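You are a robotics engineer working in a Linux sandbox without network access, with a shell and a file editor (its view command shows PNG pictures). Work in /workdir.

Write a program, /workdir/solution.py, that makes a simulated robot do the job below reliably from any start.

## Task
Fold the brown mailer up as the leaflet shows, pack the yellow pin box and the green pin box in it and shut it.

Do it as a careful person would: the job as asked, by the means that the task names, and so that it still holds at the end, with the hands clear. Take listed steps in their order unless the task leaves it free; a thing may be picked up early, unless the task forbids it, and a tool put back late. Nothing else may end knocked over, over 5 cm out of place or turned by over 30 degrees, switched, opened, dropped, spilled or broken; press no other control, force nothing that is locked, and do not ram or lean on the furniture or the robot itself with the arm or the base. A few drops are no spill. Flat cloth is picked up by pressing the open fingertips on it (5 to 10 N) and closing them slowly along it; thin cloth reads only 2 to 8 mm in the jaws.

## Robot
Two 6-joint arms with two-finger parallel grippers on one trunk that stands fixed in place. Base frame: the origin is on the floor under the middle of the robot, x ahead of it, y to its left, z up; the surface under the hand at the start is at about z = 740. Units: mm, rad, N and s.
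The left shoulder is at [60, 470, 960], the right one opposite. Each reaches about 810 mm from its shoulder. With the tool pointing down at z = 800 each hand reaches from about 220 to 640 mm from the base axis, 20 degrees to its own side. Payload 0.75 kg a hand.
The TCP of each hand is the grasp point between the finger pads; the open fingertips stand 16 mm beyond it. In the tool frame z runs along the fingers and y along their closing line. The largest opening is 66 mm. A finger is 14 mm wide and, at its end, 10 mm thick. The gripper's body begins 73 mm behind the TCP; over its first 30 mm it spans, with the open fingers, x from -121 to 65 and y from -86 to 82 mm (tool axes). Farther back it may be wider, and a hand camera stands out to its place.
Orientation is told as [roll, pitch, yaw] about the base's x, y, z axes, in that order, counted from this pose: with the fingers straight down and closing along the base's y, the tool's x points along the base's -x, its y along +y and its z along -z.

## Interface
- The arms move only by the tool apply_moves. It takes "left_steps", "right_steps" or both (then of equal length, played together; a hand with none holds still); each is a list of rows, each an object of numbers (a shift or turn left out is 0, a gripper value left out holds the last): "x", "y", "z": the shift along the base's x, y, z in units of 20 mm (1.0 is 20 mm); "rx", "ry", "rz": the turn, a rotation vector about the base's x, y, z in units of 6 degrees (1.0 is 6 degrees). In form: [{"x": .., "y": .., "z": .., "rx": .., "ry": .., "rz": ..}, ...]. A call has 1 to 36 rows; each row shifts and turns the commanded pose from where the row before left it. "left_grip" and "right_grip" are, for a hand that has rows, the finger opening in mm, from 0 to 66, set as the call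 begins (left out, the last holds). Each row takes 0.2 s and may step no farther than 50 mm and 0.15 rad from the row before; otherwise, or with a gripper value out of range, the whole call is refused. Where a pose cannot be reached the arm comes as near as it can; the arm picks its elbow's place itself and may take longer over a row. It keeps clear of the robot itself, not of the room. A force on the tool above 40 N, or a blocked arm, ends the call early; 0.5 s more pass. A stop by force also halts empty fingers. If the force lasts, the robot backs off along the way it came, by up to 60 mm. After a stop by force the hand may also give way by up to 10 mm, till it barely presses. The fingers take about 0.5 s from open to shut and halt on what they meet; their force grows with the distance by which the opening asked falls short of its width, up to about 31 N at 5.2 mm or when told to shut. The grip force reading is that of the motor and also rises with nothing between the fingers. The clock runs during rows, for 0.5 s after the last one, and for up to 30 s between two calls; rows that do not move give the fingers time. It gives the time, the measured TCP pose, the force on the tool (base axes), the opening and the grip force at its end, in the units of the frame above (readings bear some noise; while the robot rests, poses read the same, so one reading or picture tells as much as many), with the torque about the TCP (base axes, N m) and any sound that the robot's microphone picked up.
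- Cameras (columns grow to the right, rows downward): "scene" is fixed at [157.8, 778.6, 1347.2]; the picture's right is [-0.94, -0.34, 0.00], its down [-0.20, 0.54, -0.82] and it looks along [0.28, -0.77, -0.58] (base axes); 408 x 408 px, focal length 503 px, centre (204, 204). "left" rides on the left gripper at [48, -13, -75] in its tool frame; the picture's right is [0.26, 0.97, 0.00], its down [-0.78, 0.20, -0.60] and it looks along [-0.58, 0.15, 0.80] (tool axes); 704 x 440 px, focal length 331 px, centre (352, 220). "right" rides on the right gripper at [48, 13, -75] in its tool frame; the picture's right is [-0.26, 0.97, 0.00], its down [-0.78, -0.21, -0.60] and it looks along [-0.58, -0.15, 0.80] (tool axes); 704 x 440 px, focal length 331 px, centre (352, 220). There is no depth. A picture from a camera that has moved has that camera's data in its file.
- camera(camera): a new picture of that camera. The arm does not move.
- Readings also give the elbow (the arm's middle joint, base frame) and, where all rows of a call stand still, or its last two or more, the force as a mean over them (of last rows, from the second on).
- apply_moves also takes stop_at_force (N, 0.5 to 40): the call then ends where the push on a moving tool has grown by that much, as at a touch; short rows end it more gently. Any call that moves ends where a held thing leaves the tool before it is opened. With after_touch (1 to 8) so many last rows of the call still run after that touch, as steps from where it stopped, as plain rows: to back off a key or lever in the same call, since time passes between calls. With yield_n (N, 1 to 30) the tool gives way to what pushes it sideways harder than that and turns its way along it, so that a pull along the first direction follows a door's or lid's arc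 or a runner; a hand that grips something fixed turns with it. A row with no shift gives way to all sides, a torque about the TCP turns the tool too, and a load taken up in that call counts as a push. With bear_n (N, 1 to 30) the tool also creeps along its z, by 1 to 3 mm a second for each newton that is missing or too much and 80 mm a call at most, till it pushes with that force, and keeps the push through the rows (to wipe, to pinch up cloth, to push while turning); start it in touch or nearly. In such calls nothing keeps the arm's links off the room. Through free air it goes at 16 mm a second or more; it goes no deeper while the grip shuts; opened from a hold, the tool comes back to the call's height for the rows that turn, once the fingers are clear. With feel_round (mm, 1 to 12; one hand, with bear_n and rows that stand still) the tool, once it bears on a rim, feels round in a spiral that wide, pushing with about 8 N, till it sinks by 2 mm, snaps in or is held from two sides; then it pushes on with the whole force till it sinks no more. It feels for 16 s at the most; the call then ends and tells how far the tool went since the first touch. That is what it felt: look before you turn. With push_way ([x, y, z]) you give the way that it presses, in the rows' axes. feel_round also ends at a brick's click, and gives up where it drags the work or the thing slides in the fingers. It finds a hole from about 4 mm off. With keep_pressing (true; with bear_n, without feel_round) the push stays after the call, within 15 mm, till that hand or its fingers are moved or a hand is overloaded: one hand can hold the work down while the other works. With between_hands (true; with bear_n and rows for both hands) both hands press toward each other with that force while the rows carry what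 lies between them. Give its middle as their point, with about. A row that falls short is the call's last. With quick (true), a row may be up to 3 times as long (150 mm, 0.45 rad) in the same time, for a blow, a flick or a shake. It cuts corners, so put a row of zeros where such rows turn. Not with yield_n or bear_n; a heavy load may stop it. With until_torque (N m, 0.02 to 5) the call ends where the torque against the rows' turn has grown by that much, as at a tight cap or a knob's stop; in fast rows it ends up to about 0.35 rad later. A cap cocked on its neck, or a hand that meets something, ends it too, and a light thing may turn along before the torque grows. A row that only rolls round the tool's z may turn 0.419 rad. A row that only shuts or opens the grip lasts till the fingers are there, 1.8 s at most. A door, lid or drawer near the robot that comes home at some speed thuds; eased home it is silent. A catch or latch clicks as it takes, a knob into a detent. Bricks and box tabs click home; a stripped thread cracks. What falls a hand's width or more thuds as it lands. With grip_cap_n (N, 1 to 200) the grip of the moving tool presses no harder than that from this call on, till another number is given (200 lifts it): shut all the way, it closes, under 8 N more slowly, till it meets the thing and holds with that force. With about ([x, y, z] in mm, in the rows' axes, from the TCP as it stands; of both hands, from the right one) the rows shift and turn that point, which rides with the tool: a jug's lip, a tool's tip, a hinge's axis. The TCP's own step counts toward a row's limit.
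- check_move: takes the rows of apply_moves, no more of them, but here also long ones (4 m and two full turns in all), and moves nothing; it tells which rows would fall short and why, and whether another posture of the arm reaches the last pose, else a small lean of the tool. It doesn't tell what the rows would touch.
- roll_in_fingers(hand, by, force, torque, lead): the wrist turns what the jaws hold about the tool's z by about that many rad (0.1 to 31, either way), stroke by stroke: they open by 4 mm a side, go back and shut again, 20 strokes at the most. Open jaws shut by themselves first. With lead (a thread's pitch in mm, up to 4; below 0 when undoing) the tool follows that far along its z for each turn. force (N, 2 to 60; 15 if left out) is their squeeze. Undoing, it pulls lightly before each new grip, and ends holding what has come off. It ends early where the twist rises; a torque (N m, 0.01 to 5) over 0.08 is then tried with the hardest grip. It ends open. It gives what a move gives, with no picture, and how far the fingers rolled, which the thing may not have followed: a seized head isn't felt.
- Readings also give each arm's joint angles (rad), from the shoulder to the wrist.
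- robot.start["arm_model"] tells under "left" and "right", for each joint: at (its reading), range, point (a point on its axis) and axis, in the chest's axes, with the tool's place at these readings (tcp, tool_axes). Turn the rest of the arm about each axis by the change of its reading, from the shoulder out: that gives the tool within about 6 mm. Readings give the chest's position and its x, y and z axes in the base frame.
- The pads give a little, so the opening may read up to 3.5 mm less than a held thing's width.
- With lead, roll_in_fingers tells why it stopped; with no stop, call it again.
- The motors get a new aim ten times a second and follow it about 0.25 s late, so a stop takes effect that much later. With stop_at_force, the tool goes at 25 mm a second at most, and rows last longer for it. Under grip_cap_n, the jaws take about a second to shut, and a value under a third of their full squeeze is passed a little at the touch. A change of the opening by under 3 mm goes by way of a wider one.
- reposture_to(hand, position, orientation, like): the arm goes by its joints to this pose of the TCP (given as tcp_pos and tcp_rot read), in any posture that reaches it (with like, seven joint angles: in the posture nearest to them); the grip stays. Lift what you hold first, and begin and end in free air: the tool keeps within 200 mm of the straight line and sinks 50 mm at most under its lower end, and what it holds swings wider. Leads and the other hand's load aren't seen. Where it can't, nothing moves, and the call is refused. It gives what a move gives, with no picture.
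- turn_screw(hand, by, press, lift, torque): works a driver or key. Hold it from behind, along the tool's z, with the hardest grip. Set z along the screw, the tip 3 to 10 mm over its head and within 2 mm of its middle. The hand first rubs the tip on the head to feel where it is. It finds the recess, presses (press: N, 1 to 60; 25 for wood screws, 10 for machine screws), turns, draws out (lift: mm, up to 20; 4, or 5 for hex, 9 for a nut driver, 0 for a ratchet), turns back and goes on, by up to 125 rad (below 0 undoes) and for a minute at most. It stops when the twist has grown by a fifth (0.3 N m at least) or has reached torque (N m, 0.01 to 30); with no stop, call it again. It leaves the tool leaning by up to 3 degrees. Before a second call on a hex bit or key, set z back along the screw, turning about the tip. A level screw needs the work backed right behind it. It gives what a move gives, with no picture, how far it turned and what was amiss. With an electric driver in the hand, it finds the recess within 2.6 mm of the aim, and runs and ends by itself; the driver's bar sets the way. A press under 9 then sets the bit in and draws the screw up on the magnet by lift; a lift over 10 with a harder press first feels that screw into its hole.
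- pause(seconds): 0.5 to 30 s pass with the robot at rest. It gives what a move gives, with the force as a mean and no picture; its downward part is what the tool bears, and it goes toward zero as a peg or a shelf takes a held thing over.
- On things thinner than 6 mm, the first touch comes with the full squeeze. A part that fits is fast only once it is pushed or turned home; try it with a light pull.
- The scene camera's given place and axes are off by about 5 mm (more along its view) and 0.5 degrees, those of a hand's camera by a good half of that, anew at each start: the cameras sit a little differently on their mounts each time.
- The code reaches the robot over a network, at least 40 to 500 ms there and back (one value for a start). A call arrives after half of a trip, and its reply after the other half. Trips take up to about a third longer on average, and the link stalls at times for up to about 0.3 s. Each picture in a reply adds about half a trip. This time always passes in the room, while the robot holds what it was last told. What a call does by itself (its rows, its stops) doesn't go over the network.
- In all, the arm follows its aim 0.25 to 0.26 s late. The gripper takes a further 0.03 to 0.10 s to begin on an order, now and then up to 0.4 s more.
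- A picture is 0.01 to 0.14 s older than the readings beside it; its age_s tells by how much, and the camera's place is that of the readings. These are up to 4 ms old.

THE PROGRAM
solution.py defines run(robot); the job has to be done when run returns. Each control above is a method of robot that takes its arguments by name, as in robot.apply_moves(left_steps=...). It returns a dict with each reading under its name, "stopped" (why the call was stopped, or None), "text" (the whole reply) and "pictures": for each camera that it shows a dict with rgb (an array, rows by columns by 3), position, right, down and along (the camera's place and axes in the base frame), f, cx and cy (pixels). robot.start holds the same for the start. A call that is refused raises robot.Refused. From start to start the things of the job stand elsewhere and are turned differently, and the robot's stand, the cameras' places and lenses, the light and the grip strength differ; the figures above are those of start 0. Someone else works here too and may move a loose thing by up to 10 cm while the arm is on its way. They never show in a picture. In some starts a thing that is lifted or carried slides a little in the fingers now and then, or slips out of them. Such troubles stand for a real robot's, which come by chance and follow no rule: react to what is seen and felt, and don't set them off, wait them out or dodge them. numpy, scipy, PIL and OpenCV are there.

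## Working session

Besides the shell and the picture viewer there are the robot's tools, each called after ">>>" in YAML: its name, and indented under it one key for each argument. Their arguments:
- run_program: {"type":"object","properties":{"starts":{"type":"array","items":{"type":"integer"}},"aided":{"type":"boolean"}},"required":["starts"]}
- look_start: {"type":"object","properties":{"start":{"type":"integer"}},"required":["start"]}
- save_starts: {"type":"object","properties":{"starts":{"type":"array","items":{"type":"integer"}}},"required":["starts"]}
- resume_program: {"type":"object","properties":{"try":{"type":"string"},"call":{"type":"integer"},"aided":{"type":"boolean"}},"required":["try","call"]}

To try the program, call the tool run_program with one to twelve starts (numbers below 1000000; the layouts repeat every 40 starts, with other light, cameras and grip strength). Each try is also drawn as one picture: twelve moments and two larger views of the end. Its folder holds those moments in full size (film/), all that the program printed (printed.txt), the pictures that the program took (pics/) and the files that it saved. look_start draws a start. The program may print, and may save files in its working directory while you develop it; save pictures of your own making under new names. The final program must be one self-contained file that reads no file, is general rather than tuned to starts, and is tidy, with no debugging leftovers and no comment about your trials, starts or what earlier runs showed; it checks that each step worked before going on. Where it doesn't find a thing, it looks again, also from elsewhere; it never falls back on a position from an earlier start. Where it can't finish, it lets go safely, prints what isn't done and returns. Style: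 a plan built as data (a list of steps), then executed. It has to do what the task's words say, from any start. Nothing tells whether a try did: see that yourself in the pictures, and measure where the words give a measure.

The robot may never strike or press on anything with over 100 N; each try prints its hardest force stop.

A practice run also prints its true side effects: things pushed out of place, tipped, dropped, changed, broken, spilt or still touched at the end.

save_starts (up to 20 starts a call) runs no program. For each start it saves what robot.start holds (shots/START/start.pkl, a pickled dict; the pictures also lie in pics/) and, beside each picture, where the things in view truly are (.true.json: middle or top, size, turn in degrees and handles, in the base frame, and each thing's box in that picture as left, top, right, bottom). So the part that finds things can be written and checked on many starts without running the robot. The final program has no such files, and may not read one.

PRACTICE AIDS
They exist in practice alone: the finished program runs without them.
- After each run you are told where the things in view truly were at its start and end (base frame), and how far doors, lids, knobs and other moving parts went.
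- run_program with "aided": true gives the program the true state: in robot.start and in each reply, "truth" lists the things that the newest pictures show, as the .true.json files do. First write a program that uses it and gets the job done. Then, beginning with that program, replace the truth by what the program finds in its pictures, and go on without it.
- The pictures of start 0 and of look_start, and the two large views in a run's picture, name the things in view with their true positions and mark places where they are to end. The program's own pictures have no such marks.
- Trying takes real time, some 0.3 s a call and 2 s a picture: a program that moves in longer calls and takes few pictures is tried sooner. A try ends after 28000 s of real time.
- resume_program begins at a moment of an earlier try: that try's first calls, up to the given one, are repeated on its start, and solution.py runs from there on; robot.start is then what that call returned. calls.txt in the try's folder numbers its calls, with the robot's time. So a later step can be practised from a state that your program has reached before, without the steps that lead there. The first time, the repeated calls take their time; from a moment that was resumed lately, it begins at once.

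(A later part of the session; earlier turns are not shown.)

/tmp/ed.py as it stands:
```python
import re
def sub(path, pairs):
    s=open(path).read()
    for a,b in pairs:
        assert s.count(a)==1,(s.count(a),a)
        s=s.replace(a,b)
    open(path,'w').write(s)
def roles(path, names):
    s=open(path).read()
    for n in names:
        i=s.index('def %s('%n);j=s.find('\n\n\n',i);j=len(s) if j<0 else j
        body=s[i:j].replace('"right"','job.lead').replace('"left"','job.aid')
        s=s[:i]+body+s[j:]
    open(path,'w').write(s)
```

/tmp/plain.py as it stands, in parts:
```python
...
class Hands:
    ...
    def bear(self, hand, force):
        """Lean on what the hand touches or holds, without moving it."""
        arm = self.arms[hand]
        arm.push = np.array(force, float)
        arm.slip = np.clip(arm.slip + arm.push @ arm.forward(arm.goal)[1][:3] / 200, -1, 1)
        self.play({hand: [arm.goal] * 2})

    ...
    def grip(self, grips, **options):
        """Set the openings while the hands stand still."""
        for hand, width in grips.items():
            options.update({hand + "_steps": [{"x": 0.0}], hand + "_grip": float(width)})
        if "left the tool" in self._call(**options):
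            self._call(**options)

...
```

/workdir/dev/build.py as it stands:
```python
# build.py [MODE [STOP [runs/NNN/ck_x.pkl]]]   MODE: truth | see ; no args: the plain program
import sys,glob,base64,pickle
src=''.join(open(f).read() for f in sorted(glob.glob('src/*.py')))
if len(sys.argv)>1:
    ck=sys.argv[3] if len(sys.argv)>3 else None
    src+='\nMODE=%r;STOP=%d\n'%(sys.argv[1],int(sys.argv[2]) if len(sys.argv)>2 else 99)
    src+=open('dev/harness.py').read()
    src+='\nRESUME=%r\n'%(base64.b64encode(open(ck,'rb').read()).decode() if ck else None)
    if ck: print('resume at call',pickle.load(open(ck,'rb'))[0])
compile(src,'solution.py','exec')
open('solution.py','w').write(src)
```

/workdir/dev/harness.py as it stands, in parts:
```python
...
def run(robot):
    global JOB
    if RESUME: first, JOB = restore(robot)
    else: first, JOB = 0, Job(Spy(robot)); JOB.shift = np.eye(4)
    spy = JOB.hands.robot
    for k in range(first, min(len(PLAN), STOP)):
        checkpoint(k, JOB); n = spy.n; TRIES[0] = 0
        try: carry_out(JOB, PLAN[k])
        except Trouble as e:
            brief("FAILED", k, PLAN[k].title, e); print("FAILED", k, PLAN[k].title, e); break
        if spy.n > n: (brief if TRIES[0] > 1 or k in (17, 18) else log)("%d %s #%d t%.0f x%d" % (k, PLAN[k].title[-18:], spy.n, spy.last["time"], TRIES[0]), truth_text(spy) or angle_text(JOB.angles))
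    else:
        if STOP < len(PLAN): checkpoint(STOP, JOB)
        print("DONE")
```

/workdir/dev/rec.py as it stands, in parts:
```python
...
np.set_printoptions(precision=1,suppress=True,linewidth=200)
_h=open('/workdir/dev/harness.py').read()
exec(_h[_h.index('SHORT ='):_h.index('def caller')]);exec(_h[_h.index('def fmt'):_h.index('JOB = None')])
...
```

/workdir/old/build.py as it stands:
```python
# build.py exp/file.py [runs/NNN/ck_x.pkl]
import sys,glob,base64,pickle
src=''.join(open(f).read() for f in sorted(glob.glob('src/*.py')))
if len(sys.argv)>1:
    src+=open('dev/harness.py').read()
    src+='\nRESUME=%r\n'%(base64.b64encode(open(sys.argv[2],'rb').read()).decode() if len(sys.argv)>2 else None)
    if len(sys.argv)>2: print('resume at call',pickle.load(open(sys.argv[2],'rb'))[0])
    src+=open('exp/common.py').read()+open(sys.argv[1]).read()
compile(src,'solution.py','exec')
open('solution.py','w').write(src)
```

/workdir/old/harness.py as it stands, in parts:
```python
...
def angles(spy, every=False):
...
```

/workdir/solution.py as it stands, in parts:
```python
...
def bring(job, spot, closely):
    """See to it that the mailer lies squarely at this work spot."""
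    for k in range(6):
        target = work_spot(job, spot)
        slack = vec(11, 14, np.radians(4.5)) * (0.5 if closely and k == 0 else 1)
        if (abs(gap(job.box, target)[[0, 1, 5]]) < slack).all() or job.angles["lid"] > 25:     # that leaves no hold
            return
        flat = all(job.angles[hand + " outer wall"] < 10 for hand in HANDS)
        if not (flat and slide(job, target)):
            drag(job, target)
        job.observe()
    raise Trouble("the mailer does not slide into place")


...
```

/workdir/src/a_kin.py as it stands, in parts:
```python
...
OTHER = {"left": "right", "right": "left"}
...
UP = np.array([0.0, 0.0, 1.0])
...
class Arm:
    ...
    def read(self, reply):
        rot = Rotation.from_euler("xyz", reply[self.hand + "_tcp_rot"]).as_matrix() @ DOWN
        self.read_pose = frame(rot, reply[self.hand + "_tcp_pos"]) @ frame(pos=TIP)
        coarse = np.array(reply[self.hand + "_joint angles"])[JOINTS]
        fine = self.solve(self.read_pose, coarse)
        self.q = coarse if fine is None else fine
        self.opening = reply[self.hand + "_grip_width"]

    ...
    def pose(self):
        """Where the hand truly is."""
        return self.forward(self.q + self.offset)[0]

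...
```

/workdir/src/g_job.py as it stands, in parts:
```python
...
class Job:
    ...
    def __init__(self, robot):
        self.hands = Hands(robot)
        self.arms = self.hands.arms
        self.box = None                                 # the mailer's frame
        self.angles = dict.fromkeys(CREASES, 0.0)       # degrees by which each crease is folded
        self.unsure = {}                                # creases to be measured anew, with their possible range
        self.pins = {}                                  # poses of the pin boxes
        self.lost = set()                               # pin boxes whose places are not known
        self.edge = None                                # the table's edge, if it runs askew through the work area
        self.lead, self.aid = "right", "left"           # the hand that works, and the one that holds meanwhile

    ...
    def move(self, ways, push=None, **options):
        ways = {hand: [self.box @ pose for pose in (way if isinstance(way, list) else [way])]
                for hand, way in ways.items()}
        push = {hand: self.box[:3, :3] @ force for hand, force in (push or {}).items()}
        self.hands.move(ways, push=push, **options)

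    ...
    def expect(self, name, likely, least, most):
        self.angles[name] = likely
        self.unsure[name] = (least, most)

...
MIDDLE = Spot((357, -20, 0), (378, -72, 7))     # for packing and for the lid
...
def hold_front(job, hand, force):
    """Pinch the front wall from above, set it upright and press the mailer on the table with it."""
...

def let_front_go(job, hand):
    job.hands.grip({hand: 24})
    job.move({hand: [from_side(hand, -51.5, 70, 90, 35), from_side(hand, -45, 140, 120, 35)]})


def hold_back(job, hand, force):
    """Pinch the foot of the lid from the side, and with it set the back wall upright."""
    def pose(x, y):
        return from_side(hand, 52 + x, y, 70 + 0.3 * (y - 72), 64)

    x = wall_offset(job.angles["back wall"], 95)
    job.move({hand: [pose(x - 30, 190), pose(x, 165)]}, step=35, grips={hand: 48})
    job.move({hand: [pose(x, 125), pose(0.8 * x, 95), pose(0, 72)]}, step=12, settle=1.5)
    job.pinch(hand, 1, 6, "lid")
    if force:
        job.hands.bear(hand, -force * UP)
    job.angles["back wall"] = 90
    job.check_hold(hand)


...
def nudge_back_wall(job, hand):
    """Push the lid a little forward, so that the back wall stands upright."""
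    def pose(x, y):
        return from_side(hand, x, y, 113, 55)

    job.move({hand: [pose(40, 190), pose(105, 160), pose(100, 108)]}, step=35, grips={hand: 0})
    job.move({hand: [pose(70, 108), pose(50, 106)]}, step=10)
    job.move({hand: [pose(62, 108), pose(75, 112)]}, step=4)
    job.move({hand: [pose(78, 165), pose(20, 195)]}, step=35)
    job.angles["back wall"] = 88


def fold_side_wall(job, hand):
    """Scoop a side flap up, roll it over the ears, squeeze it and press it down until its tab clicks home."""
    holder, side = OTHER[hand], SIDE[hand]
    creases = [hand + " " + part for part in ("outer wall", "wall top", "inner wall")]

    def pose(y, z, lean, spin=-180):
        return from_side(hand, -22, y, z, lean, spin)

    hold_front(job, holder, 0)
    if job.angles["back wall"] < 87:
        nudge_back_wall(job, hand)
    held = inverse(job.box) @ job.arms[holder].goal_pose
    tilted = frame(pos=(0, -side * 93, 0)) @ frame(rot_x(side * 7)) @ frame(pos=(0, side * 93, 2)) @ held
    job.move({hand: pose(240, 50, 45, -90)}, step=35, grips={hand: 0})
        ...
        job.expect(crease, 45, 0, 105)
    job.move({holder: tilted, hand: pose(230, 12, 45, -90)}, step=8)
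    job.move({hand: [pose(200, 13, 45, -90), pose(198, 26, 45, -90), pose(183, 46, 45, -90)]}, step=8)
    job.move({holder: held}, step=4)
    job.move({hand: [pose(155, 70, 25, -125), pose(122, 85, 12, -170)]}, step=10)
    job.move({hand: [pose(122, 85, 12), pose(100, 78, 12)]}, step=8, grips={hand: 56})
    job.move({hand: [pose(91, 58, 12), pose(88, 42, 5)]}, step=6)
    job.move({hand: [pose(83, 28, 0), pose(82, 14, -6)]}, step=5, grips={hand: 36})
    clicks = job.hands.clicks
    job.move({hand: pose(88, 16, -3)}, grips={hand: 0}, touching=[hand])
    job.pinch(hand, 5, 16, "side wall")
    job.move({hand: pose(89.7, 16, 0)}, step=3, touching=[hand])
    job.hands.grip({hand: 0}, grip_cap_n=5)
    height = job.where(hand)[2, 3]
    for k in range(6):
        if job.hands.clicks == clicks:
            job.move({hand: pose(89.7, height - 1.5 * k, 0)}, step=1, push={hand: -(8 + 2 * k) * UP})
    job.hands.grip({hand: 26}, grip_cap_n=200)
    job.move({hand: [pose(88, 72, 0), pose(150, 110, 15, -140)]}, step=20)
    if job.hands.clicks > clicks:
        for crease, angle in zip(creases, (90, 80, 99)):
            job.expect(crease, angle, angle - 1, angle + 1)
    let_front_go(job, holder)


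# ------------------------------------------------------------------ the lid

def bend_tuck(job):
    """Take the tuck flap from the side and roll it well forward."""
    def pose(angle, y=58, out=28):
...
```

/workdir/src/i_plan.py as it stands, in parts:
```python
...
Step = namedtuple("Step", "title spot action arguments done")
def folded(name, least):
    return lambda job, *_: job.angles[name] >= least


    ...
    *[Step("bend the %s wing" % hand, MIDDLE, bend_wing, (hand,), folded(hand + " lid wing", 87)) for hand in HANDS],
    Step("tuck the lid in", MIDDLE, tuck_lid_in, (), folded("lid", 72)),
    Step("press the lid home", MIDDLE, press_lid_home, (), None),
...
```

```bash
cd /workdir && cp -r src old/src_068 && python - <<'E'
exec(open('/tmp/ed.py').read())
sub('src/g_job.py',[
('''def let_front_go(job, hand):
    job.hands.grip({hand: 24})
''','''def let_front_go(job, hand):
    if job.arms[hand].push.any():
        job.hands.bear(hand, 0 * UP)
    job.hands.grip({hand: 24})
'''),
('''def hold_back(job, hand, force):''','''def square_front(job):
    hold_front(job, job.lead, 0)
    job.expect("front wall", 90, 75, 95)
    let_front_go(job, job.lead)


def hold_back(job, hand, force):'''),
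('''    job.move({hand: [pose(40, 190), pose(105, 160), pose(100, 108)]}, step=35, grips={hand: 0})
    job.move({hand: [pose(70, 108), pose(50, 106)]}, step=10)
    job.move({hand: [pose(62, 108), pose(75, 112)]}, step=4)
''','''    farthest = 62 if job.angles[OTHER[hand] + " outer wall"] > 80 else 50     # a side wall keeps it from springing back
    job.move({hand: [pose(40, 190), pose(105, 160), pose(100, 108)]}, step=35, grips={hand: 0})
    job.move({hand: [pose(70, 108), pose(farthest, 106)]}, step=10)
    job.move({hand: [pose(farthest + 12, 108), pose(75, 112)]}, step=4)
'''),
('''    job.hands.grip({hand: 26}, grip_cap_n=200)
    job.move({hand: [pose(88, 72, 0), pose(150, 110, 15, -140)]}, step=20)
    if job.hands.clicks > clicks:
        for crease, angle in zip(creases, (90, 80, 99)):
            job.expect(crease, angle, angle - 1, angle + 1)
    let_front_go(job, holder)
''','''    job.hands.grip({hand: 26}, grip_cap_n=200)
    if job.hands.clicks == clicks:      # the wall has slid through the fingers: press on its top instead
        job.move({hand: pose(89.7, 72, 0)}, step=20)
        job.move({hand: pose(89.7, 62, 0)}, step=2, grips={hand: 0}, settle=1.5)
    for force in (10, 16, 22):
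        if job.hands.clicks == clicks:
            job.move({hand: pose(89.7, 56, 0)}, step=2, push={hand: -force * UP})
    job.move({hand: [pose(88, 72, 0), pose(150, 110, 15, -140)]}, step=20)
    for crease, angle in zip(creases, (90, 80, 99)):
        job.expect(crease, angle, *((angle - 1, angle + 1) if job.hands.clicks > clicks else (0, 105)))
    let_front_go(job, holder)
''')])
sub('src/i_plan.py',[('''    Step("tuck the lid in"''','''    Step("set the front wall upright", MIDDLE, square_front, (), folded("front wall", 86)),
    Step("tuck the lid in"''')])
sub('dev/harness.py',[("k in (17, 18)","k in (18, 19)")])
E
cat src/a_kin.py | sed -n 95,252p; cat dev/dry.py
```

```text
    return frame(turn(step[3:]) @ t[:3, :3], t[:3, 3] + step[:3])


def heading(t):
    return np.degrees(np.arctan2(t[1, 0], t[0, 0]))


def cosd(deg):
    return np.cos(np.radians(deg))


def sind(deg):
    return np.sin(np.radians(deg))


# ------------------------------------------------------------------ one arm

class Arm:
    """Kinematics of one arm, its reading errors, and the commands that cancel its friction and sag.

    All poses are those of the point between the fingertips' ends, with the tool's axes.
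    """

    MASSES = ((1, 0.79, 1, 2, 0.7), (2, 0.32, 2, 4, 0.35), (3, 0.41, 2, 4, 0.85), (4, 0.72, 4, 5, 0.9))
    STIFFNESS = np.array([220, 260, 600, 55, 220, 40]) * 1000.0    # N mm per rad
    LOADED = np.array([0, 0.27, 0.4, 0, 0, 0])      # growth of each joint's friction per N m that it bears
    LOWER = np.array([-3.0, -1.75, 0.2, -3.0, -1.78, -3.0])
    UPPER = np.array([3.0, 1.18, 3.05, 3.0, 2.15, 3.0])

    def __init__(self, start, hand):
        model = start["arm_model"][hand]
        chest = frame(np.array(start["chest axes"]).T, start["chest position"])
        self.hand = hand
        self.home = np.array(model["at"])[JOINTS]
        self.points = apply(chest, np.array(model["point"])[JOINTS])
        self.axes = np.array([unit(chest[:3, :3] @ model["axis"][j]) for j in JOINTS])
        self.tool = chest @ frame(orthonormal(np.array(model["tool_axes"]).T), model["tcp"]) @ frame(pos=TIP)
        self.offset = np.zeros(6)       # true minus read joint angles
        self.mount = np.eye(4)          # correction of the hand camera's pose in the tool frame
        self.read(start)
        self.goal = self.q.copy()       # where the joints were last meant to be
        self.aim = self.forward(self.q)[0]      # the sum of all rows sent so far
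        self.slip = np.zeros(6)         # which way each joint's friction is loaded, -1 to 1
        self.push = np.zeros(3)         # the force that the fingertips are to put on what they touch
        self.last = self.aim, np.zeros(6)       # pose and error after the last move through free air
        # Servo model, learnt on the way: offset of the aim (6), friction band (6), sag per N m (6).
        self.servo = np.r_[0, 0, 9, np.radians([-0.85 * SIDE[hand], -0.7, 0]),
                           np.radians([0.12, 0.44, 0.24, 0.22, 0.25, 0.15]), np.radians([0, 0.2, 0.07, 0.3, 0.6, 0])]
        self.aim_doubt = np.r_[3, 3, 5, np.radians([0.5, 0.5, 0.3])] ** 2
        self.servo_cov = np.diag(np.r_[self.aim_doubt, np.radians([0.04, 0.09, 0.07, 0.06, 0.06, 0.06]) ** 2,
                                       np.radians([0, 0.05, 0.05, 0.3, 0.3, 0]) ** 2])

    def forward(self, q):
        """Pose, Jacobian and the joints' places for joint angles q."""
        rot, pos = np.eye(3), np.zeros(3)
        points, axes = np.empty((6, 3)), np.empty((6, 3))
        for j in range(6):
            points[j], axes[j] = rot @ self.points[j] + pos, rot @ self.axes[j]
            rot = rot @ turn(self.axes[j] * (q[j] - self.home[j]))
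            pos = points[j] - rot @ self.points[j]
        pose = frame(rot, pos) @ self.tool
        return pose, np.vstack([np.cross(axes, pose[:3, 3] - points).T, axes.T]), points

    def solve(self, pose, seed):
        """Joint angles near the seed that give the pose, or None."""
        q = np.array(seed, float)
        for _ in range(40):
            now, jac, _ = self.forward(q)
            error = gap(now, pose)
            if abs(error[:3]).max() < 0.05 and abs(error[3:]).max() < 3e-4:
                return q
            step = np.linalg.lstsq(jac, error, rcond=None)[0]
            q += step * min(1.0, 0.35 / abs(step).max())
        return None

    def joints_for(self, pose, seed):
        """The readings at which the hand truly has this pose, or None if it is out of reach."""
        q = self.solve(pose, seed + self.offset)
        if q is None or (q - self.offset < self.LOWER).any() or (q - self.offset > self.UPPER).any():
            return None
        return q - self.offset

    def read(self, reply):
        rot = Rotation.from_euler("xyz", reply[self.hand + "_tcp_rot"]).as_matrix() @ DOWN
        self.read_pose = frame(rot, reply[self.hand + "_tcp_pos"]) @ frame(pos=TIP)
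        coarse = np.array(reply[self.hand + "_joint angles"])[JOINTS]
        fine = self.solve(self.read_pose, coarse)
        self.q = coarse if fine is None else fine
        self.opening = reply[self.hand + "_grip_width"]

    @property
    def pose(self):
        """Where the hand truly is."""
        return self.forward(self.q + self.offset)[0]

    @property
    def goal_pose(self):
        return self.forward(self.goal + self.offset)[0]

    def _loads(self, q):
        """Pose, Jacobian, the arm's weight on each joint (N m) and the factor by which its friction has grown."""
        pose, jac, points = self.forward(q)
        load = np.zeros(6)
        for link, mass, a, b, share in self.MASSES:
            arms = points[a] + share * (points[b] - points[a]) - points[:link + 1]
            load[:link + 1] += (np.cross(arms, [0, 0, -0.00981 * mass]) * jac[3:, :link + 1].T).sum(1)
        return pose, jac, load, 1 + self.LOADED * abs(load - self.push @ jac[:3] / 1000)

    def _lead_terms(self, q):
        """How far the aim must lead the joints at q, as a linear map of the servo model."""
        pose, jac, load, friction = self._loads(q)
        carried = np.eye(6)
        carried[3:, 3:] = pose[:3, :3] @ self.tool[:3, :3].T
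        return pose, np.c_[-carried, jac * self.slip * friction, -jac * load], jac

    def rows_for(self, path):
        """Rows that take the joints along the path."""
        rows = []
        tcp = frame(pos=-TIP)
        for q in path:
            self.slip = np.clip(self.slip + (q - self.goal) / 0.0006, -1, 1)
            self.goal = q
            pose, terms, jac = self._lead_terms(q)
            aim = moved(pose, terms @ self.servo + jac @ (self.push @ jac[:3] / self.STIFFNESS))
            step = gap(self.aim @ tcp, aim @ tcp)
            step *= min(1.0, 49 / max(np.linalg.norm(step[:3]), 1e-9), 0.148 / max(np.linalg.norm(step[3:]), 1e-9))
            self.aim = moved(self.aim @ tcp, step) @ frame(pos=TIP)
            rows.append(dict(zip(("x", "y", "z", "rx", "ry", "rz"),
                                 map(float, np.r_[step[:3] / 20, np.degrees(step[3:]) / 6]))))
        return rows

    def learn(self, before):
        """Update the servo model after a move through free air."""
        pose, terms, _ = self._lead_terms(self.q)
        sliding = (self.q - before) * self.slip > 0.002
        surprise = gap(pose, self.aim) - terms @ self.servo
        # The same large error at two places far apart is no obstacle: the controller has moved its aim.
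        jumped = (np.linalg.norm((pose - self.last[0])[:3, 3]) > 40
                  and np.linalg.norm(surprise[:3]) > 8 + np.linalg.norm((surprise - self.last[1])[:3]))
        self.last = pose, surprise
        self.servo_cov[:6, :6] += np.diag(self.aim_doubt) * (50 if jumped else 0.01)
        noise = np.diag(np.r_[0.8, 0.8, 0.8, 0.003, 0.003, 0.003] ** 2)
        doubt = terms[:, 6:12] * self.servo[6:12] * np.where(sliding, 0.2, 1.2)
        noise += doubt @ doubt.T
        spread = terms @ self.servo_cov @ terms.T + noise
        spread *= max(1.0, surprise @ np.linalg.solve(spread, surprise) / 12)
        gain = self.servo_cov @ terms.T @ np.linalg.inv(spread)
        self.servo += gain @ surprise
        self.servo_cov -= gain @ terms @ self.servo_cov

    def lose_aim(self):
        """The controller has set its aim so that the arm stays where it stands."""
        self.goal, self.slip = self.q.copy(), np.zeros(6)
        self.servo[:6] = 0
        pose, terms, _ = self._lead_terms(self.q)
        self.aim = moved(pose, 0.85 * terms @ self.servo)
        self.servo_cov[:6], self.servo_cov[:, :6] = 0, 0
        self.servo_cov[:6, :6] = np.diag(self.aim_doubt) * 20
# dry run of the plan on an ideal robot: dry.py [-c] STARTS
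import sys,pickle,os,numpy as np,traceback,glob,json
from scipy.spatial.transform import Rotation as Rot
from scipy.spatial import cKDTree
sys.path.insert(0,'/workdir/dev');import shape
SRC=''.join(open(f).read() for f in sorted(glob.glob('/workdir/src/*.py')));open('/tmp/plain.py','w').write(SRC)
COLL='-c' in sys.argv
def dry(S):
    G={};exec(compile(SRC,'/tmp/plain.py','exec'),G);frame,apply,inverse=G['frame'],G['apply'],G['inverse']
    st=pickle.load(open(f'/workdir/shots/{S}/start.pkl','rb'))
    T={t['name']:t for c in('scene','left','right') for t in json.load(open(f'/workdir/shots/{S}/pics/000_{c}.true.json'))['things']}
    cur={};orig=G['Arm'].rows_for;NOW={};W={};LOW=[];J=[];notes=[]
    def rows_for(self,path): cur[self.hand]=(self,path);return orig(self,path)
    G['Arm'].rows_for=rows_for;G['Arm'].learn=lambda s,b:None
    m=T['brown mailer']
    G['spot_blank']=lambda v:frame(G['rot_z']((m['yaw']+180)%180-90),[*m['centre'][:2],740]);G['learn_casts']=lambda *a:0;G['spot_edge']=lambda *a:frame(G['rot_z'](45),(161,161,740)) if S==14 else None
    G['spot_pin']=lambda v,n,f:J[0].pins.get(n,frame(G['rot_z'](T[n+' pin box']['yaw']),[*T[n+' pin box']['centre'][:2],740]))
    G['fit_mailer']=lambda v,b,a,u:G['Fit'](b,a,1);G['Hands'].look=lambda s,n:None
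    def survey(job):
        for stop in G['SURVEY']: job.hands.move({h:G['survey_pose'](job,h,*stop) for h in G['HANDS']},step=45)
        return []
    G['survey']=survey;G['PLAN'][3]=G['PLAN'][3]._replace(action=survey)
    if os.environ.get('OFF'):
        def bring(job,x,closely): job.box=G['slid'](G['work_spot'](job,x),*map(float,os.environ['OFF'].split(',')));job.observe()
        G['bring']=bring
    def pinch(job,h,a,b,what): job.hands.grip({h:(a+b)/2})
    G['Job'].pinch=pinch
    def where(): 
        f=[x for x in traceback.extract_stack() if x.filename=='/tmp/plain.py' and x.name not in('move','play','_send','_call','grip','carry','pinch','bear')];return '%s:%d'%(f[-1].name,f[-1].lineno)
    def get_clear(job):
        e=sys.exc_info()[1];raise SystemExit('%s %s'%(e,[(x.name,x.lineno) for x in traceback.extract_tb(e.__traceback__) if x.name not in('move','trace','carry_out')]))
    G['get_clear']=get_clear
    def cloud(a,q,w):
        P,Jc,pts=a.forward(q+a.offset);B=apply(P,shape.body(a.hand));F=apply(P,shape.fingers(w))
        ring=np.array([[np.cos(t),np.sin(t)] for t in np.arange(0,6.28,.5)]);ax=G["unit"](pts[3]-pts[4]);u=np.cross(ax,[0,0,1]);u/=np.linalg.norm(u);v=np.cross(ax,u)
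        return F,np.vstack([B]+[pts[4]+ax*s+32*ring@np.array([u,v]) for s in range(0,280,12)])
    def check(k,last):
        worst={};job=J[0];key=where()
        for i in range(max(len(cur[h][1]) for h in('left','right') if h+'_steps' in k)):
            for h in('left','right'):
                if h+'_steps' not in k: continue
                q=cur[h][1][i];NOW[h]=cloud(cur[h][0],q,k.get(h+'_grip',last[h+'_grip_width']));P=np.vstack(NOW[h])
                mg=np.minimum(q-G['Arm'].LOWER,G['Arm'].UPPER-q)
                for name,d in(('shelf',np.maximum(P[:,0]-188,np.maximum(P[:,2]-838,792-P[:,2])).min()-8),('table',NOW[h][1][:,2].min()-745),('j%d'%mg.argmin(),(mg.min()-.12)*100)):
                    worst[h[0]+' '+name]=min(worst.get(h[0]+' '+name,99),d)
                if not key.startswith(('pick','park','pack')): LOW.append((key,P[P[:,2]<740+22]))
                if COLL and job.box is not None:
                    P=apply(inverse(job.box),P)
                    for kk,nn in shape.LONG.items():
                        pp=G['panel_pose'](nn,job.angles)
                        if nn not in job.unsure and not any(G['CREASES'].get(G['CREASES'][nn][0],[0])[0]==u or G['CREASES'][nn][0]==u for u in job.unsure) and (pp[2,2]<.99 or pp[2,3]>9):
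                            dd=shape.panel_dist(G,P,nn,job.angles);worst[h[0]+':'+kk]=min(worst.get(h[0]+':'+kk,99),dd.min()-3)
                            if '-v' in sys.argv and dd.min()<1 and kk[1:]=='w' and (key,kk) not in notes: notes.append((key,kk));print(key,kk,round(job.angles[nn]),P[dd.argmin()].round(),'tip',(inverse(job.box)@cur[h][0].forward(q)[0])[:3,3].round(),'in tool',apply(inverse(cur[h][0].forward(q)[0])@job.box,P[dd.argmin()]).round())
            if len(NOW)==2: worst['hands']=min(worst.get('hands',99),cKDTree(np.vstack(NOW['left'])[::2]).query(np.vstack(NOW['right'])[::2],distance_upper_bound=40)[0].min()-12)
        for a,v in worst.items():
            if v<0: W.setdefault(key,{})[a]=min(round(v),W.get(key,{}).get(a,0))
    class R:
        class Refused(Exception):pass
        start=st;last={k:v for k,v in st.items() if k!='pictures'};n=0
        def apply_moves(s,**k):
            r=dict(s.last);r['heard']='click' if k.get('grip_cap_n')==5 else '';s.n+=1
            if any(k.get(h+'_steps')==[{'x':0.0}] for h in('left','right')):
                r.update({h+'_grip_width':k[h+'_grip'] for h in('left','right') if h+'_grip' in k});r['time']+=1;s.last=r;return r
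            if COLL or S==14 or step[0]<4 or step[0] in(12,13): check(k,r)
            for h in('left','right'):
                if h+'_steps' in k:
                    a,p=cur[h];P=a.forward(p[-1])[0]@frame(pos=-G['TIP']);n=len(p);assert 0<n<=36
                    r[h+'_tcp_pos']=list(P[:3,3]);r[h+'_tcp_rot']=list(Rot.from_matrix(P[:3,:3]@G['DOWN']).as_euler('xyz'))
                    r[h+'_joint angles']=list(np.insert(p[-1],2,0));r[h+'_grip_width']=k.get(h+'_grip',r[h+'_grip_width'])
            r['time']+=.2*n+.7;s.last=r;return r
        def pause(s,seconds): s.last['time']+=seconds;return s.last
    r=R();job=G['Job'](r);J.append(job);step=[0]
    try:
        for k,s in enumerate(G['PLAN']):
            if not COLL and S!=14 and (3<k<12 or k>13):
                if k==4:
                    job.box=G['work_spot'](job,G['MIDDLE']);job.angles.update(shape.ang(F=90,B=88,lo=90,lt=80,li=99,ro=90,rt=80,ri=99));step[0]=k;job.observe()
                continue
            step[0]=k;n=r.n;G['carry_out'](job,s)
            if k==0 and '-l' in sys.argv: list(job.look_around())
            if r.n>n and k in(1,2): notes.append('park%s%s'%(s.arguments[0][0],job.pins[s.arguments[0]][:2,3].round()))
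        print(S,'ok t%d n%d'%(r.last['time'],r.n),*notes,'' if COLL else W or '')
    except (SystemExit,G['Trouble']) as e: print(S,'FAIL step',step[0],e,*notes)
    if COLL:
        for k,v in W.items():
            if os.environ.get('OFF'): v={a:b for a,b in v.items() if ':' not in a}
            if v: print('WARN',k,v)
        Z={}
        for key,P in LOW:
            P=P[abs(P[:,1]+20)>150]
            if len(P): Z.setdefault(key,[]).append(P)
        if '-z' in sys.argv:
            for key,P in Z.items(): P=np.vstack(P);print('LOW',key,'x',P[:,0].min().round(),P[:,0].max().round(),'|y|',abs(P[:,1]+20).max().round(),'z',(P[:,2].min()-740).round())
for S in [a for a in sys.argv[1:] if a[0]!='-']: dry(int(S))
```

```bash
cd /workdir && python - <<'E'
exec(open('/tmp/ed.py').read())
sub('src/g_job.py',[
('''    for crease, angle in zip(creases, (90, 80, 99)):
        job.expect(crease, angle, *((angle - 1, angle + 1) if job.hands.clicks > clicks else (0, 105)))
''','''    if job.hands.clicks > clicks:
        for crease, angle in zip(creases, (90, 80, 99)):
            job.expect(crease, angle, angle - 1, angle + 1)
'''),
('''    clicks = job.hands.clicks
    job.move({hand: pose(88, 16, -3)}''','''    job.move({hand: pose(88, 16, -3)}'''),
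('''    creases = [hand + " " + part for part in ("outer wall", "wall top", "inner wall")]
''','''    creases = [hand + " " + part for part in ("outer wall", "wall top", "inner wall")]
    clicks = job.clicks_before.setdefault(hand, job.hands.clicks)
'''),
('''        self.pins = {}   ''','''        self.clicks_before = {}                         # clicks heard before each side wall was begun
        self.pins = {}   '''),
])
E
grep -n "clicks" src/*.py | cut -c1-140; python dev/dry.py -c 38 2>&1 | tail -30
```

```text
src/b_hands.py:17:        self.clicks = 0
src/b_hands.py:24:        self.clicks += str(self.reply.get("heard", "")).count("click")
src/g_job.py:46:        self.clicks_before = {}                         # clicks heard before each side wall was begun
src/g_job.py:492:    """Scoop a side flap up, roll it over the ears, squeeze it and press it down until its tab clicks home."""
src/g_job.py:495:    clicks = job.clicks_before.setdefault(hand, job.hands.clicks)
src/g_job.py:521:        if job.hands.clicks == clicks:
src/g_job.py:524:    if job.hands.clicks == clicks:      # the wall has slid through the fingers: press on its top instead
src/g_job.py:528:        if job.hands.clicks == clicks:
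src/g_job.py:531:    if job.hands.clicks > clicks:
38 ok t619 n281 parky[312. 270.] parkg[ 312. -280.] 
WARN crease_back:1279 {'r:rw': -4}
WARN slide:1073 {'l:lbe': -4, 'r:rbe': -4}
WARN crease_front:1326 {'r shelf': -3}
WARN hold_back:1169 {'r:L': -4, 'r:rw': -4, 'l:L': -3, 'l:lw': -3}
WARN hold_front:1141 {'r:F': -3, 'l:F': -3, 'l:lw': -4}
WARN fold_ear:1374 {'l shelf': -6, 'r shelf': -6}
WARN let_front_go:1148 {'r:F': -3, 'l:F': -3, 'l:lw': -4}
WARN fold_side_wall:1414 {'l:F': -3, 'r:F': -3, 'r:rt': -1, 'r:ri': -2}
WARN fold_side_wall:1416 {'l:F': -3, 'r:F': -3, 'r:rt': -1, 'r:ri': 0}
WARN fold_side_wall:1421 {'r:rfe': -4, 'l:lfe': -4}
WARN fold_side_wall:1423 {'r:rfe': -2, 'l:lfe': -2}
WARN drag:1089 {'l:F': -4}
WARN bend_tuck:1460 {'r:rw': -4}
WARN hold_front:1138 {'l:lw': -4}
WARN let_front_go:1150 {'l:lw': -1}
WARN tuck_lid_in:1519 {'l:B': -4}
WARN tuck_lid_in:1523 {'l:B': -3}
WARN tuck_lid_in:1528 {'l:B': -1}
WARN press_lid_home:1540 {'r:F': -4}
```

```bash
cd /workdir && python dev/build.py see 12 && python - <<'E'
s=open('solution.py').read()
a='''    for k in range(6):
        if job.hands.clicks == clicks:'''
assert s.count(a)==1
open('solution.py','w').write(s.replace(a,a.replace('range(6)','range(0)')))
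E
```

```text
(no output)
```

>>> run_program:
  starts: [27,30,31,32]
  aided: true

```text
start 27: the program ran to its end; ended at 721 s after 427 calls; force stops 5, the hardest at 40 N; side effects: none; picture: runs/069_start27/film.png
truly, at the start (base frame, mm): brown mailer middle [308.0, -68.0, 741.0], turned -76.0 degrees; yellow pin box middle [293.0, 218.0, 748.0], turned -110.0 degrees; brown mailer inside top [312.0, -67.0, 743.0], turned -76.0 degrees; green pin box middle [298.0, -450.0, 748.0], turned -105.0 degrees; brown mailer left back ear middle [355.0, 60.0, 741.0], turned to 0.0 degrees (shut 90.0, open 0.0); brown mailer left outer wall middle [278.0, 49.0, 741.0], turned to -0.0 degrees (shut 90.0, open 0.0); brown mailer left wall top middle [270.0, 79.0, 741.0], turned to -0.0 degrees (shut 90.0, open 0.0); brown mailer left lid wing middle [435.0, 70.0, 741.0], turned to 0.0 degrees (shut 90.0, open 0.0); brown mailer left inner wall middle [263.0, 108.0, 741.0], turned to -0.0 degrees (shut 90.0, open 0.0); brown mailer back wall middle [385.0, -48.0, 741.0], turned to -0.0 degrees (shut 90.0, open 0.0); brown mailer lid middle [460.0, -29.0, 741.0], turned to -0.0 degrees (shut 90.0, open 0.0); brown mailer left front ear middle [205.0, 22.0, 741.0], turned to -0.0 degrees (shut 90.0, open 0.0); brown mailer right inner wall middle [354.0, -244.0, 741.0], turned to -0.0 degrees (shut 90.0, open 0.0); brown mailer right wall top middle [346.0, -215.0, 741.0], turned to -0.0 degrees (shut 90.0, open 0.0); brown mailer right outer wall middle [338.0, -185.0, 741.0], turned to -0.0 degrees (shut 90.0, open 0.0); brown mailer front wall middle [232.0, -87.0, 741.0], turned to 0.0 degrees (shut 90.0, open 0.0)
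truly, at the end (base frame, mm): brown mailer middle [412.0, -13.0, 741.0], turned -89.0 degrees; yellow pin box middle [315.0, 242.0, 748.0], turned 0.0 degrees; brown mailer inside top [416.0, -13.0, 743.0], turned -89.0 degrees; green pin box middle [298.0, -450.0, 748.0], turned -105.0 degrees; brown mailer right inner wall middle [414.0, -131.0, 803.0], turned to 27.1 degrees (shut 90.0, open 0.0); brown mailer left lid wing middle [466.0, 90.0, 847.0], turned to -2.5 degrees (shut 90.0, open 0.0); brown mailer right wall top middle [414.0, -149.0, 779.0], turned to 63.7 degrees (shut 90.0, open 0.0); brown mailer left inner wall middle [409.0, 169.0, 744.0], turned to 0.7 degrees (shut 90.0, open 0.0); brown mailer right lid wing middle [470.0, -114.0, 847.0], turned to -4.7 degrees (shut 90.0, open 0.0); brown mailer left wall top middle [410.0, 139.0, 742.0], turned to 1.0 degrees (shut 90.0, open 0.0); brown mailer right outer wall middle [414.0, -128.0, 759.0], turned to 38.2 degrees (shut 90.0, open 0.0); brown mailer left front ear middle [381.0, 76.0, 769.0], turned to 89.5 degrees (shut 90.0, open 0.0); brown mailer left outer wall middle [410.0, 108.0, 742.0], turned to 0.8 degrees (shut 90.0, open 0.0); brown mailer right front ear middle [383.0, -104.0, 769.0], turned to 88.9 degrees (shut 90.0, open 0.0); brown mailer left back ear middle [441.0, 76.0, 769.0], turned to 92.0 degrees (shut 90.0, open 0.0); brown mailer right back ear middle [444.0, -102.0, 769.0], turned to 90.8 degrees (shut 90.0, open 0.0)
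truly, parts that move: brown mailer left back ear turns from 90 (shut) to 0 (open) degrees: 0 at the start, -36.8 to 172 on the way, 92 at the end; brown mailer left outer wall turns from 90 (shut) to 0 (open) degrees: -0 at the start, -0.1 to 5.6 on the way, 0.8 at the end; brown mailer left wall top turns from 90 (shut) to 0 (open) degrees: -0 at the start, -0.1 to 1.2 on the way, 1 at the end; brown mailer left lid wing turns from 90 (shut) to 0 (open) degrees: 0 at the start, -16.6 to 0.3 on the way, -2.5 at the end; brown mailer left inner wall turns from 90 (shut) to 0 (open) degrees: -0 at the start, -0 to 0.8 on the way, 0.7 at the end; brown mailer back wall turns from 90 (shut) to 0 (open) degrees: -0 at the start, -0 to 148.8 on the way, 87.6 at the end; brown mailer lid turns from 90 (shut) to 0 (open) degrees: -0 at the start, -16.2 to 6.4 on the way, 1.2 at the end; brown mailer left front ear turns from 90 (shut) to 0 (open) degrees: -0 at the start, -44 to 172 on the way, 89.5 at the end
FAILED 10 roll the right side wall in a move was stopped: stopped in row 6 (right hand): the force on the tool passed its limit at 40 N (the readings are from after the stop); the commanded pose is now the measured one

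start 30: the program ran to its end; ended at 719 s after 414 calls; force stops 5, the hardest at 40 N; side effects: none; picture: runs/069_start30/film.png
truly, at the start (base frame, mm): brown mailer middle [360.0, -201.0, 741.0], turned -89.0 degrees; yellow pin box middle [359.0, 126.0, 748.0], turned -45.0 degrees; brown mailer inside top [364.0, -201.0, 743.0], turned -89.0 degrees; green pin box middle [558.0, -383.0, 748.0], turned 25.0 degrees; brown mailer left inner wall middle [357.0, -20.0, 741.0], turned to -0.0 degrees (shut 90.0, open 0.0); brown mailer right wall top middle [363.0, -353.0, 741.0], turned to -0.0 degrees (shut 90.0, open 0.0); brown mailer right outer wall middle [362.0, -322.0, 741.0], turned to -0.0 degrees (shut 90.0, open 0.0); brown mailer right inner wall middle [363.0, -383.0, 741.0], turned to -0.0 degrees (shut 90.0, open 0.0); brown mailer left front ear middle [281.0, -90.0, 741.0], turned to -0.0 degrees (shut 90.0, open 0.0); brown mailer left wall top middle [358.0, -50.0, 741.0], turned to -0.0 degrees (shut 90.0, open 0.0); brown mailer left outer wall middle [358.0, -80.0, 741.0], turned to -0.0 degrees (shut 90.0, open 0.0); brown mailer right front ear middle [285.0, -315.0, 741.0], turned to -0.0 degrees (shut 90.0, open 0.0); brown mailer right back ear middle [440.0, -312.0, 741.0], turned to 0.0 degrees (shut 90.0, open 0.0); brown mailer left back ear middle [436.0, -88.0, 741.0], turned to 0.0 degrees (shut 90.0, open 0.0); brown mailer front wall middle [282.0, -203.0, 741.0], turned to 0.0 degrees (shut 90.0, open 0.0); brown mailer right lid wing middle [519.0, -301.0, 741.0], turned to 0.0 degrees (shut 90.0, open 0.0)
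truly, at the end (base frame, mm): brown mailer middle [416.0, -4.0, 741.0], turned -88.0 degrees; yellow pin box middle [308.0, 248.0, 748.0], turned 1.0 degrees; brown mailer inside top [420.0, -4.0, 743.0], turned -88.0 degrees; green pin box middle [558.0, -383.0, 748.0], turned 25.0 degrees; brown mailer right inner wall middle [420.0, -120.0, 805.0], turned to 17.0 degrees (shut 90.0, open 0.0); brown mailer left lid wing middle [470.0, 100.0, 847.0], turned to -4.2 degrees (shut 90.0, open 0.0); brown mailer right wall top middle [420.0, -138.0, 780.0], turned to 70.5 degrees (shut 90.0, open 0.0); brown mailer left inner wall middle [409.0, 178.0, 744.0], turned to 0.6 degrees (shut 90.0, open 0.0); brown mailer right lid wing middle [476.0, -104.0, 847.0], turned to -0.5 degrees (shut 90.0, open 0.0); brown mailer left wall top middle [410.0, 148.0, 742.0], turned to 1.0 degrees (shut 90.0, open 0.0); brown mailer right outer wall middle [420.0, -118.0, 759.0], turned to 40.3 degrees (shut 90.0, open 0.0); brown mailer left front ear middle [382.0, 85.0, 769.0], turned to 89.5 degrees (shut 90.0, open 0.0); brown mailer left outer wall middle [412.0, 117.0, 742.0], turned to 0.7 degrees (shut 90.0, open 0.0); brown mailer left back ear middle [443.0, 87.0, 769.0], turned to 90.2 degrees (shut 90.0, open 0.0); brown mailer right front ear middle [388.0, -94.0, 769.0], turned to 92.8 degrees (shut 90.0, open 0.0); brown mailer right back ear middle [450.0, -91.0, 769.0], turned to 94.0 degrees (shut 90.0, open 0.0)
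truly, parts that move: brown mailer left inner wall turns from 90 (shut) to 0 (open) degrees: -0 at the start, -0 to 0.7 on the way, 0.6 at the end; brown mailer right wall top turns from 90 (shut) to 0 (open) degrees: -0 at the start, -0.1 to 119.6 on the way, 70.5 at the end; brown mailer right outer wall turns from 90 (shut) to 0 (open) degrees: -0 at the start, -0.2 to 90.6 on the way, 40.3 at the end; brown mailer right inner wall turns from 90 (shut) to 0 (open) degrees: -0 at the start, -0.9 to 114.5 on the way, 17 at the end; brown mailer left front ear turns from 90 (shut) to 0 (open) degrees: -0 at the start, -54.2 to 172 on the way, 89.5 at the end; brown mailer left wall top turns from 90 (shut) to 0 (open) degrees: -0 at the start, -0.5 to 1.2 on the way, 1 at the end; brown mailer left outer wall turns from 90 (shut) to 0 (open) degrees: -0 at the start, -0.1 to 5.5 on the way, 0.7 at the end; brown mailer right front ear turns from 90 (shut) to 0 (open) degrees: -0 at the start, -21.3 to 172 on the way, 92.8 at the end
FAILED 10 roll the right side wall in a move was stopped: stopped in row 7 (right hand): the force on the tool passed its limit at 40 N (the readings are from after the stop); the commanded pose is now the measured one

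start 31: the program ran to its end; ended at 821 s after 406 calls; force stops 5, the hardest at 40 N; side effects: none; picture: runs/069_start31/film.png
truly, at the start (base frame, mm): brown mailer middle [349.0, -130.0, 741.0], turned -85.0 degrees; yellow pin box middle [526.0, 173.0, 748.0], turned 174.0 degrees; brown mailer inside top [353.0, -130.0, 743.0], turned -85.0 degrees; green pin box middle [360.0, -459.0, 748.0], turned 51.0 degrees; brown mailer left inner wall middle [335.0, 51.0, 741.0], turned to -0.0 degrees (shut 90.0, open 0.0); brown mailer left wall top middle [337.0, 21.0, 741.0], turned to -0.0 degrees (shut 90.0, open 0.0); brown mailer left outer wall middle [340.0, -9.0, 741.0], turned to -0.0 degrees (shut 90.0, open 0.0); brown mailer right inner wall middle [364.0, -311.0, 741.0], turned to -0.0 degrees (shut 90.0, open 0.0); brown mailer left back ear middle [418.0, -12.0, 741.0], turned to 0.0 degrees (shut 90.0, open 0.0); brown mailer left front ear middle [263.0, -24.0, 741.0], turned to -0.0 degrees (shut 90.0, open 0.0); brown mailer right wall top middle [361.0, -281.0, 741.0], turned to -0.0 degrees (shut 90.0, open 0.0); brown mailer right outer wall middle [359.0, -251.0, 741.0], turned to -0.0 degrees (shut 90.0, open 0.0); brown mailer right back ear middle [436.0, -236.0, 741.0], turned to 0.0 degrees (shut 90.0, open 0.0); brown mailer left lid wing middle [498.0, -16.0, 741.0], turned to 0.0 degrees (shut 90.0, open 0.0); brown mailer back wall middle [428.0, -124.0, 741.0], turned to -0.0 degrees (shut 90.0, open 0.0); brown mailer front wall middle [271.0, -136.0, 741.0], turned to 0.0 degrees (shut 90.0, open 0.0)
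truly, at the end (base frame, mm): brown mailer middle [411.0, -12.0, 741.0], turned -88.0 degrees; yellow pin box middle [308.0, 239.0, 748.0], turned 1.0 degrees; brown mailer inside top [415.0, -11.0, 743.0], turned -88.0 degrees; green pin box middle [360.0, -459.0, 748.0], turned 51.0 degrees; brown mailer right inner wall middle [416.0, -127.0, 804.0], turned to 24.2 degrees (shut 90.0, open 0.0); brown mailer left lid wing middle [466.0, 92.0, 847.0], turned to -5.7 degrees (shut 90.0, open 0.0); brown mailer right wall top middle [416.0, -146.0, 781.0], turned to 67.2 degrees (shut 90.0, open 0.0); brown mailer left inner wall middle [404.0, 170.0, 744.0], turned to 0.9 degrees (shut 90.0, open 0.0); brown mailer right lid wing middle [472.0, -111.0, 847.0], turned to -1.1 degrees (shut 90.0, open 0.0); brown mailer left wall top middle [405.0, 140.0, 742.0], turned to 1.1 degrees (shut 90.0, open 0.0); brown mailer right outer wall middle [416.0, -126.0, 760.0], turned to 40.6 degrees (shut 90.0, open 0.0); brown mailer left outer wall middle [407.0, 109.0, 742.0], turned to 0.8 degrees (shut 90.0, open 0.0); brown mailer left front ear middle [378.0, 76.0, 768.0], turned to 92.3 degrees (shut 90.0, open 0.0); brown mailer left back ear middle [438.0, 79.0, 769.0], turned to 91.0 degrees (shut 90.0, open 0.0); brown mailer right front ear middle [384.0, -101.0, 768.0], turned to 95.3 degrees (shut 90.0, open 0.0); brown mailer right back ear middle [445.0, -99.0, 769.0], turned to 93.4 degrees (shut 90.0, open 0.0)
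truly, parts that move: brown mailer left inner wall turns from 90 (shut) to 0 (open) degrees: -0 at the start, -0 to 1 on the way, 0.9 at the end; brown mailer left wall top turns from 90 (shut) to 0 (open) degrees: -0 at the start, -0 to 1.4 on the way, 1.1 at the end; brown mailer left outer wall turns from 90 (shut) to 0 (open) degrees: -0 at the start, -0.1 to 5.5 on the way, 0.8 at the end; brown mailer right inner wall turns from 90 (shut) to 0 (open) degrees: -0 at the start, -0.1 to 116.3 on the way, 24.2 at the end; brown mailer left back ear turns from 90 (shut) to 0 (open) degrees: 0 at the start, -39.8 to 172 on the way, 91 at the end; brown mailer left front ear turns from 90 (shut) to 0 (open) degrees: -0 at the start, -42.9 to 172 on the way, 92.3 at the end; brown mailer right wall top turns from 90 (shut) to 0 (open) degrees: -0 at the start, -0 to 115.6 on the way, 67.2 at the end; brown mailer right outer wall turns from 90 (shut) to 0 (open) degrees: -0 at the start, -0.1 to 90.6 on the way, 40.6 at the end
FAILED 10 roll the right side wall in a move was stopped: stopped in row 6 (right hand): the force on the tool passed its limit at 40 N (the readings are from after the stop); the commanded pose is now the measured one

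start 32: the program ran to its end; ended at 688 s after 401 calls; force stops 5, the hardest at 40 N; side effects: none; picture: runs/069_start32/film.png
truly, at the start (base frame, mm): brown mailer middle [306.0, -8.0, 741.0], turned -83.0 degrees; yellow pin box middle [402.0, 306.0, 748.0], turned -156.0 degrees; brown mailer inside top [310.0, -7.0, 743.0], turned -83.0 degrees; green pin box middle [453.0, -224.0, 748.0], turned 82.0 degrees; brown mailer left inner wall middle [283.0, 173.0, 741.0], turned to -0.0 degrees (shut 90.0, open 0.0); brown mailer left back ear middle [369.0, 113.0, 741.0], turned to 0.0 degrees (shut 90.0, open 0.0); brown mailer left wall top middle [287.0, 143.0, 741.0], turned to -0.0 degrees (shut 90.0, open 0.0); brown mailer right outer wall middle [320.0, -128.0, 741.0], turned to -0.0 degrees (shut 90.0, open 0.0); brown mailer right wall top middle [324.0, -158.0, 741.0], turned to -0.0 degrees (shut 90.0, open 0.0); brown mailer right back ear middle [396.0, -110.0, 741.0], turned to 0.0 degrees (shut 90.0, open 0.0); brown mailer left outer wall middle [291.0, 112.0, 741.0], turned to -0.0 degrees (shut 90.0, open 0.0); brown mailer left lid wing middle [449.0, 113.0, 741.0], turned to 0.0 degrees (shut 90.0, open 0.0); brown mailer right inner wall middle [328.0, -188.0, 741.0], turned to -0.0 degrees (shut 90.0, open 0.0); brown mailer right front ear middle [242.0, -129.0, 741.0], turned to -0.0 degrees (shut 90.0, open 0.0); brown mailer back wall middle [384.0, 2.0, 741.0], turned to -0.0 degrees (shut 90.0, open 0.0); brown mailer right lid wing middle [474.0, -90.0, 741.0], turned to 0.0 degrees (shut 90.0, open 0.0)
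truly, at the end (base frame, mm): brown mailer middle [415.0, -6.0, 741.0], turned -88.0 degrees; yellow pin box middle [309.0, 251.0, 748.0], turned 0.0 degrees; brown mailer inside top [419.0, -6.0, 743.0], turned -88.0 degrees; green pin box middle [316.0, -277.0, 748.0], turned 0.0 degrees; brown mailer right inner wall middle [418.0, -129.0, 808.0], turned to -3.9 degrees (shut 90.0, open 0.0); brown mailer left lid wing middle [472.0, 97.0, 847.0], turned to -6.3 degrees (shut 90.0, open 0.0); brown mailer right wall top middle [419.0, -140.0, 781.0], turned to 74.4 degrees (shut 90.0, open 0.0); brown mailer left inner wall middle [410.0, 175.0, 744.0], turned to 0.9 degrees (shut 90.0, open 0.0); brown mailer left wall top middle [411.0, 146.0, 742.0], turned to 1.2 degrees (shut 90.0, open 0.0); brown mailer right lid wing middle [475.0, -107.0, 847.0], turned to 1.4 degrees (shut 90.0, open 0.0); brown mailer left front ear middle [383.0, 83.0, 768.0], turned to 89.4 degrees (shut 90.0, open 0.0); brown mailer left outer wall middle [412.0, 115.0, 742.0], turned to 0.7 degrees (shut 90.0, open 0.0); brown mailer right outer wall middle [418.0, -121.0, 760.0], turned to 40.6 degrees (shut 90.0, open 0.0); brown mailer left back ear middle [443.0, 85.0, 768.0], turned to 89.4 degrees (shut 90.0, open 0.0); brown mailer right front ear middle [387.0, -97.0, 768.0], turned to 89.0 degrees (shut 90.0, open 0.0); brown mailer right back ear middle [448.0, -95.0, 768.0], turned to 89.6 degrees (shut 90.0, open 0.0)
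truly, parts that move: brown mailer left inner wall turns from 90 (shut) to 0 (open) degrees: -0 at the start, -0 to 0.9 on the way, 0.9 at the end; brown mailer left back ear turns from 90 (shut) to 0 (open) degrees: 0 at the start, -41 to 172 on the way, 89.4 at the end; brown mailer left wall top turns from 90 (shut) to 0 (open) degrees: -0 at the start, -0.1 to 1.3 on the way, 1.2 at the end; brown mailer right outer wall turns from 90 (shut) to 0 (open) degrees: -0 at the start, -0.1 to 90.5 on the way, 40.6 at the end; brown mailer right wall top turns from 90 (shut) to 0 (open) degrees: -0 at the start, -0 to 127 on the way, 74.4 at the end; brown mailer right back ear turns from 90 (shut) to 0 (open) degrees: 0 at the start, -36.5 to 172 on the way, 89.6 at the end; brown mailer left outer wall turns from 90 (shut) to 0 (open) degrees: -0 at the start, -0.1 to 5.6 on the way, 0.7 at the end; brown mailer left lid wing turns from 90 (shut) to 0 (open) degrees: 0 at the start, -33.5 to 0.2 on the way, -6.3 at the end
FAILED 10 roll the right side wall in a move was stopped: stopped in row 7 (right hand): the force on the tool passed its limit at 40 N (the readings are from after the stop); the commanded pose is now the measured one
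```

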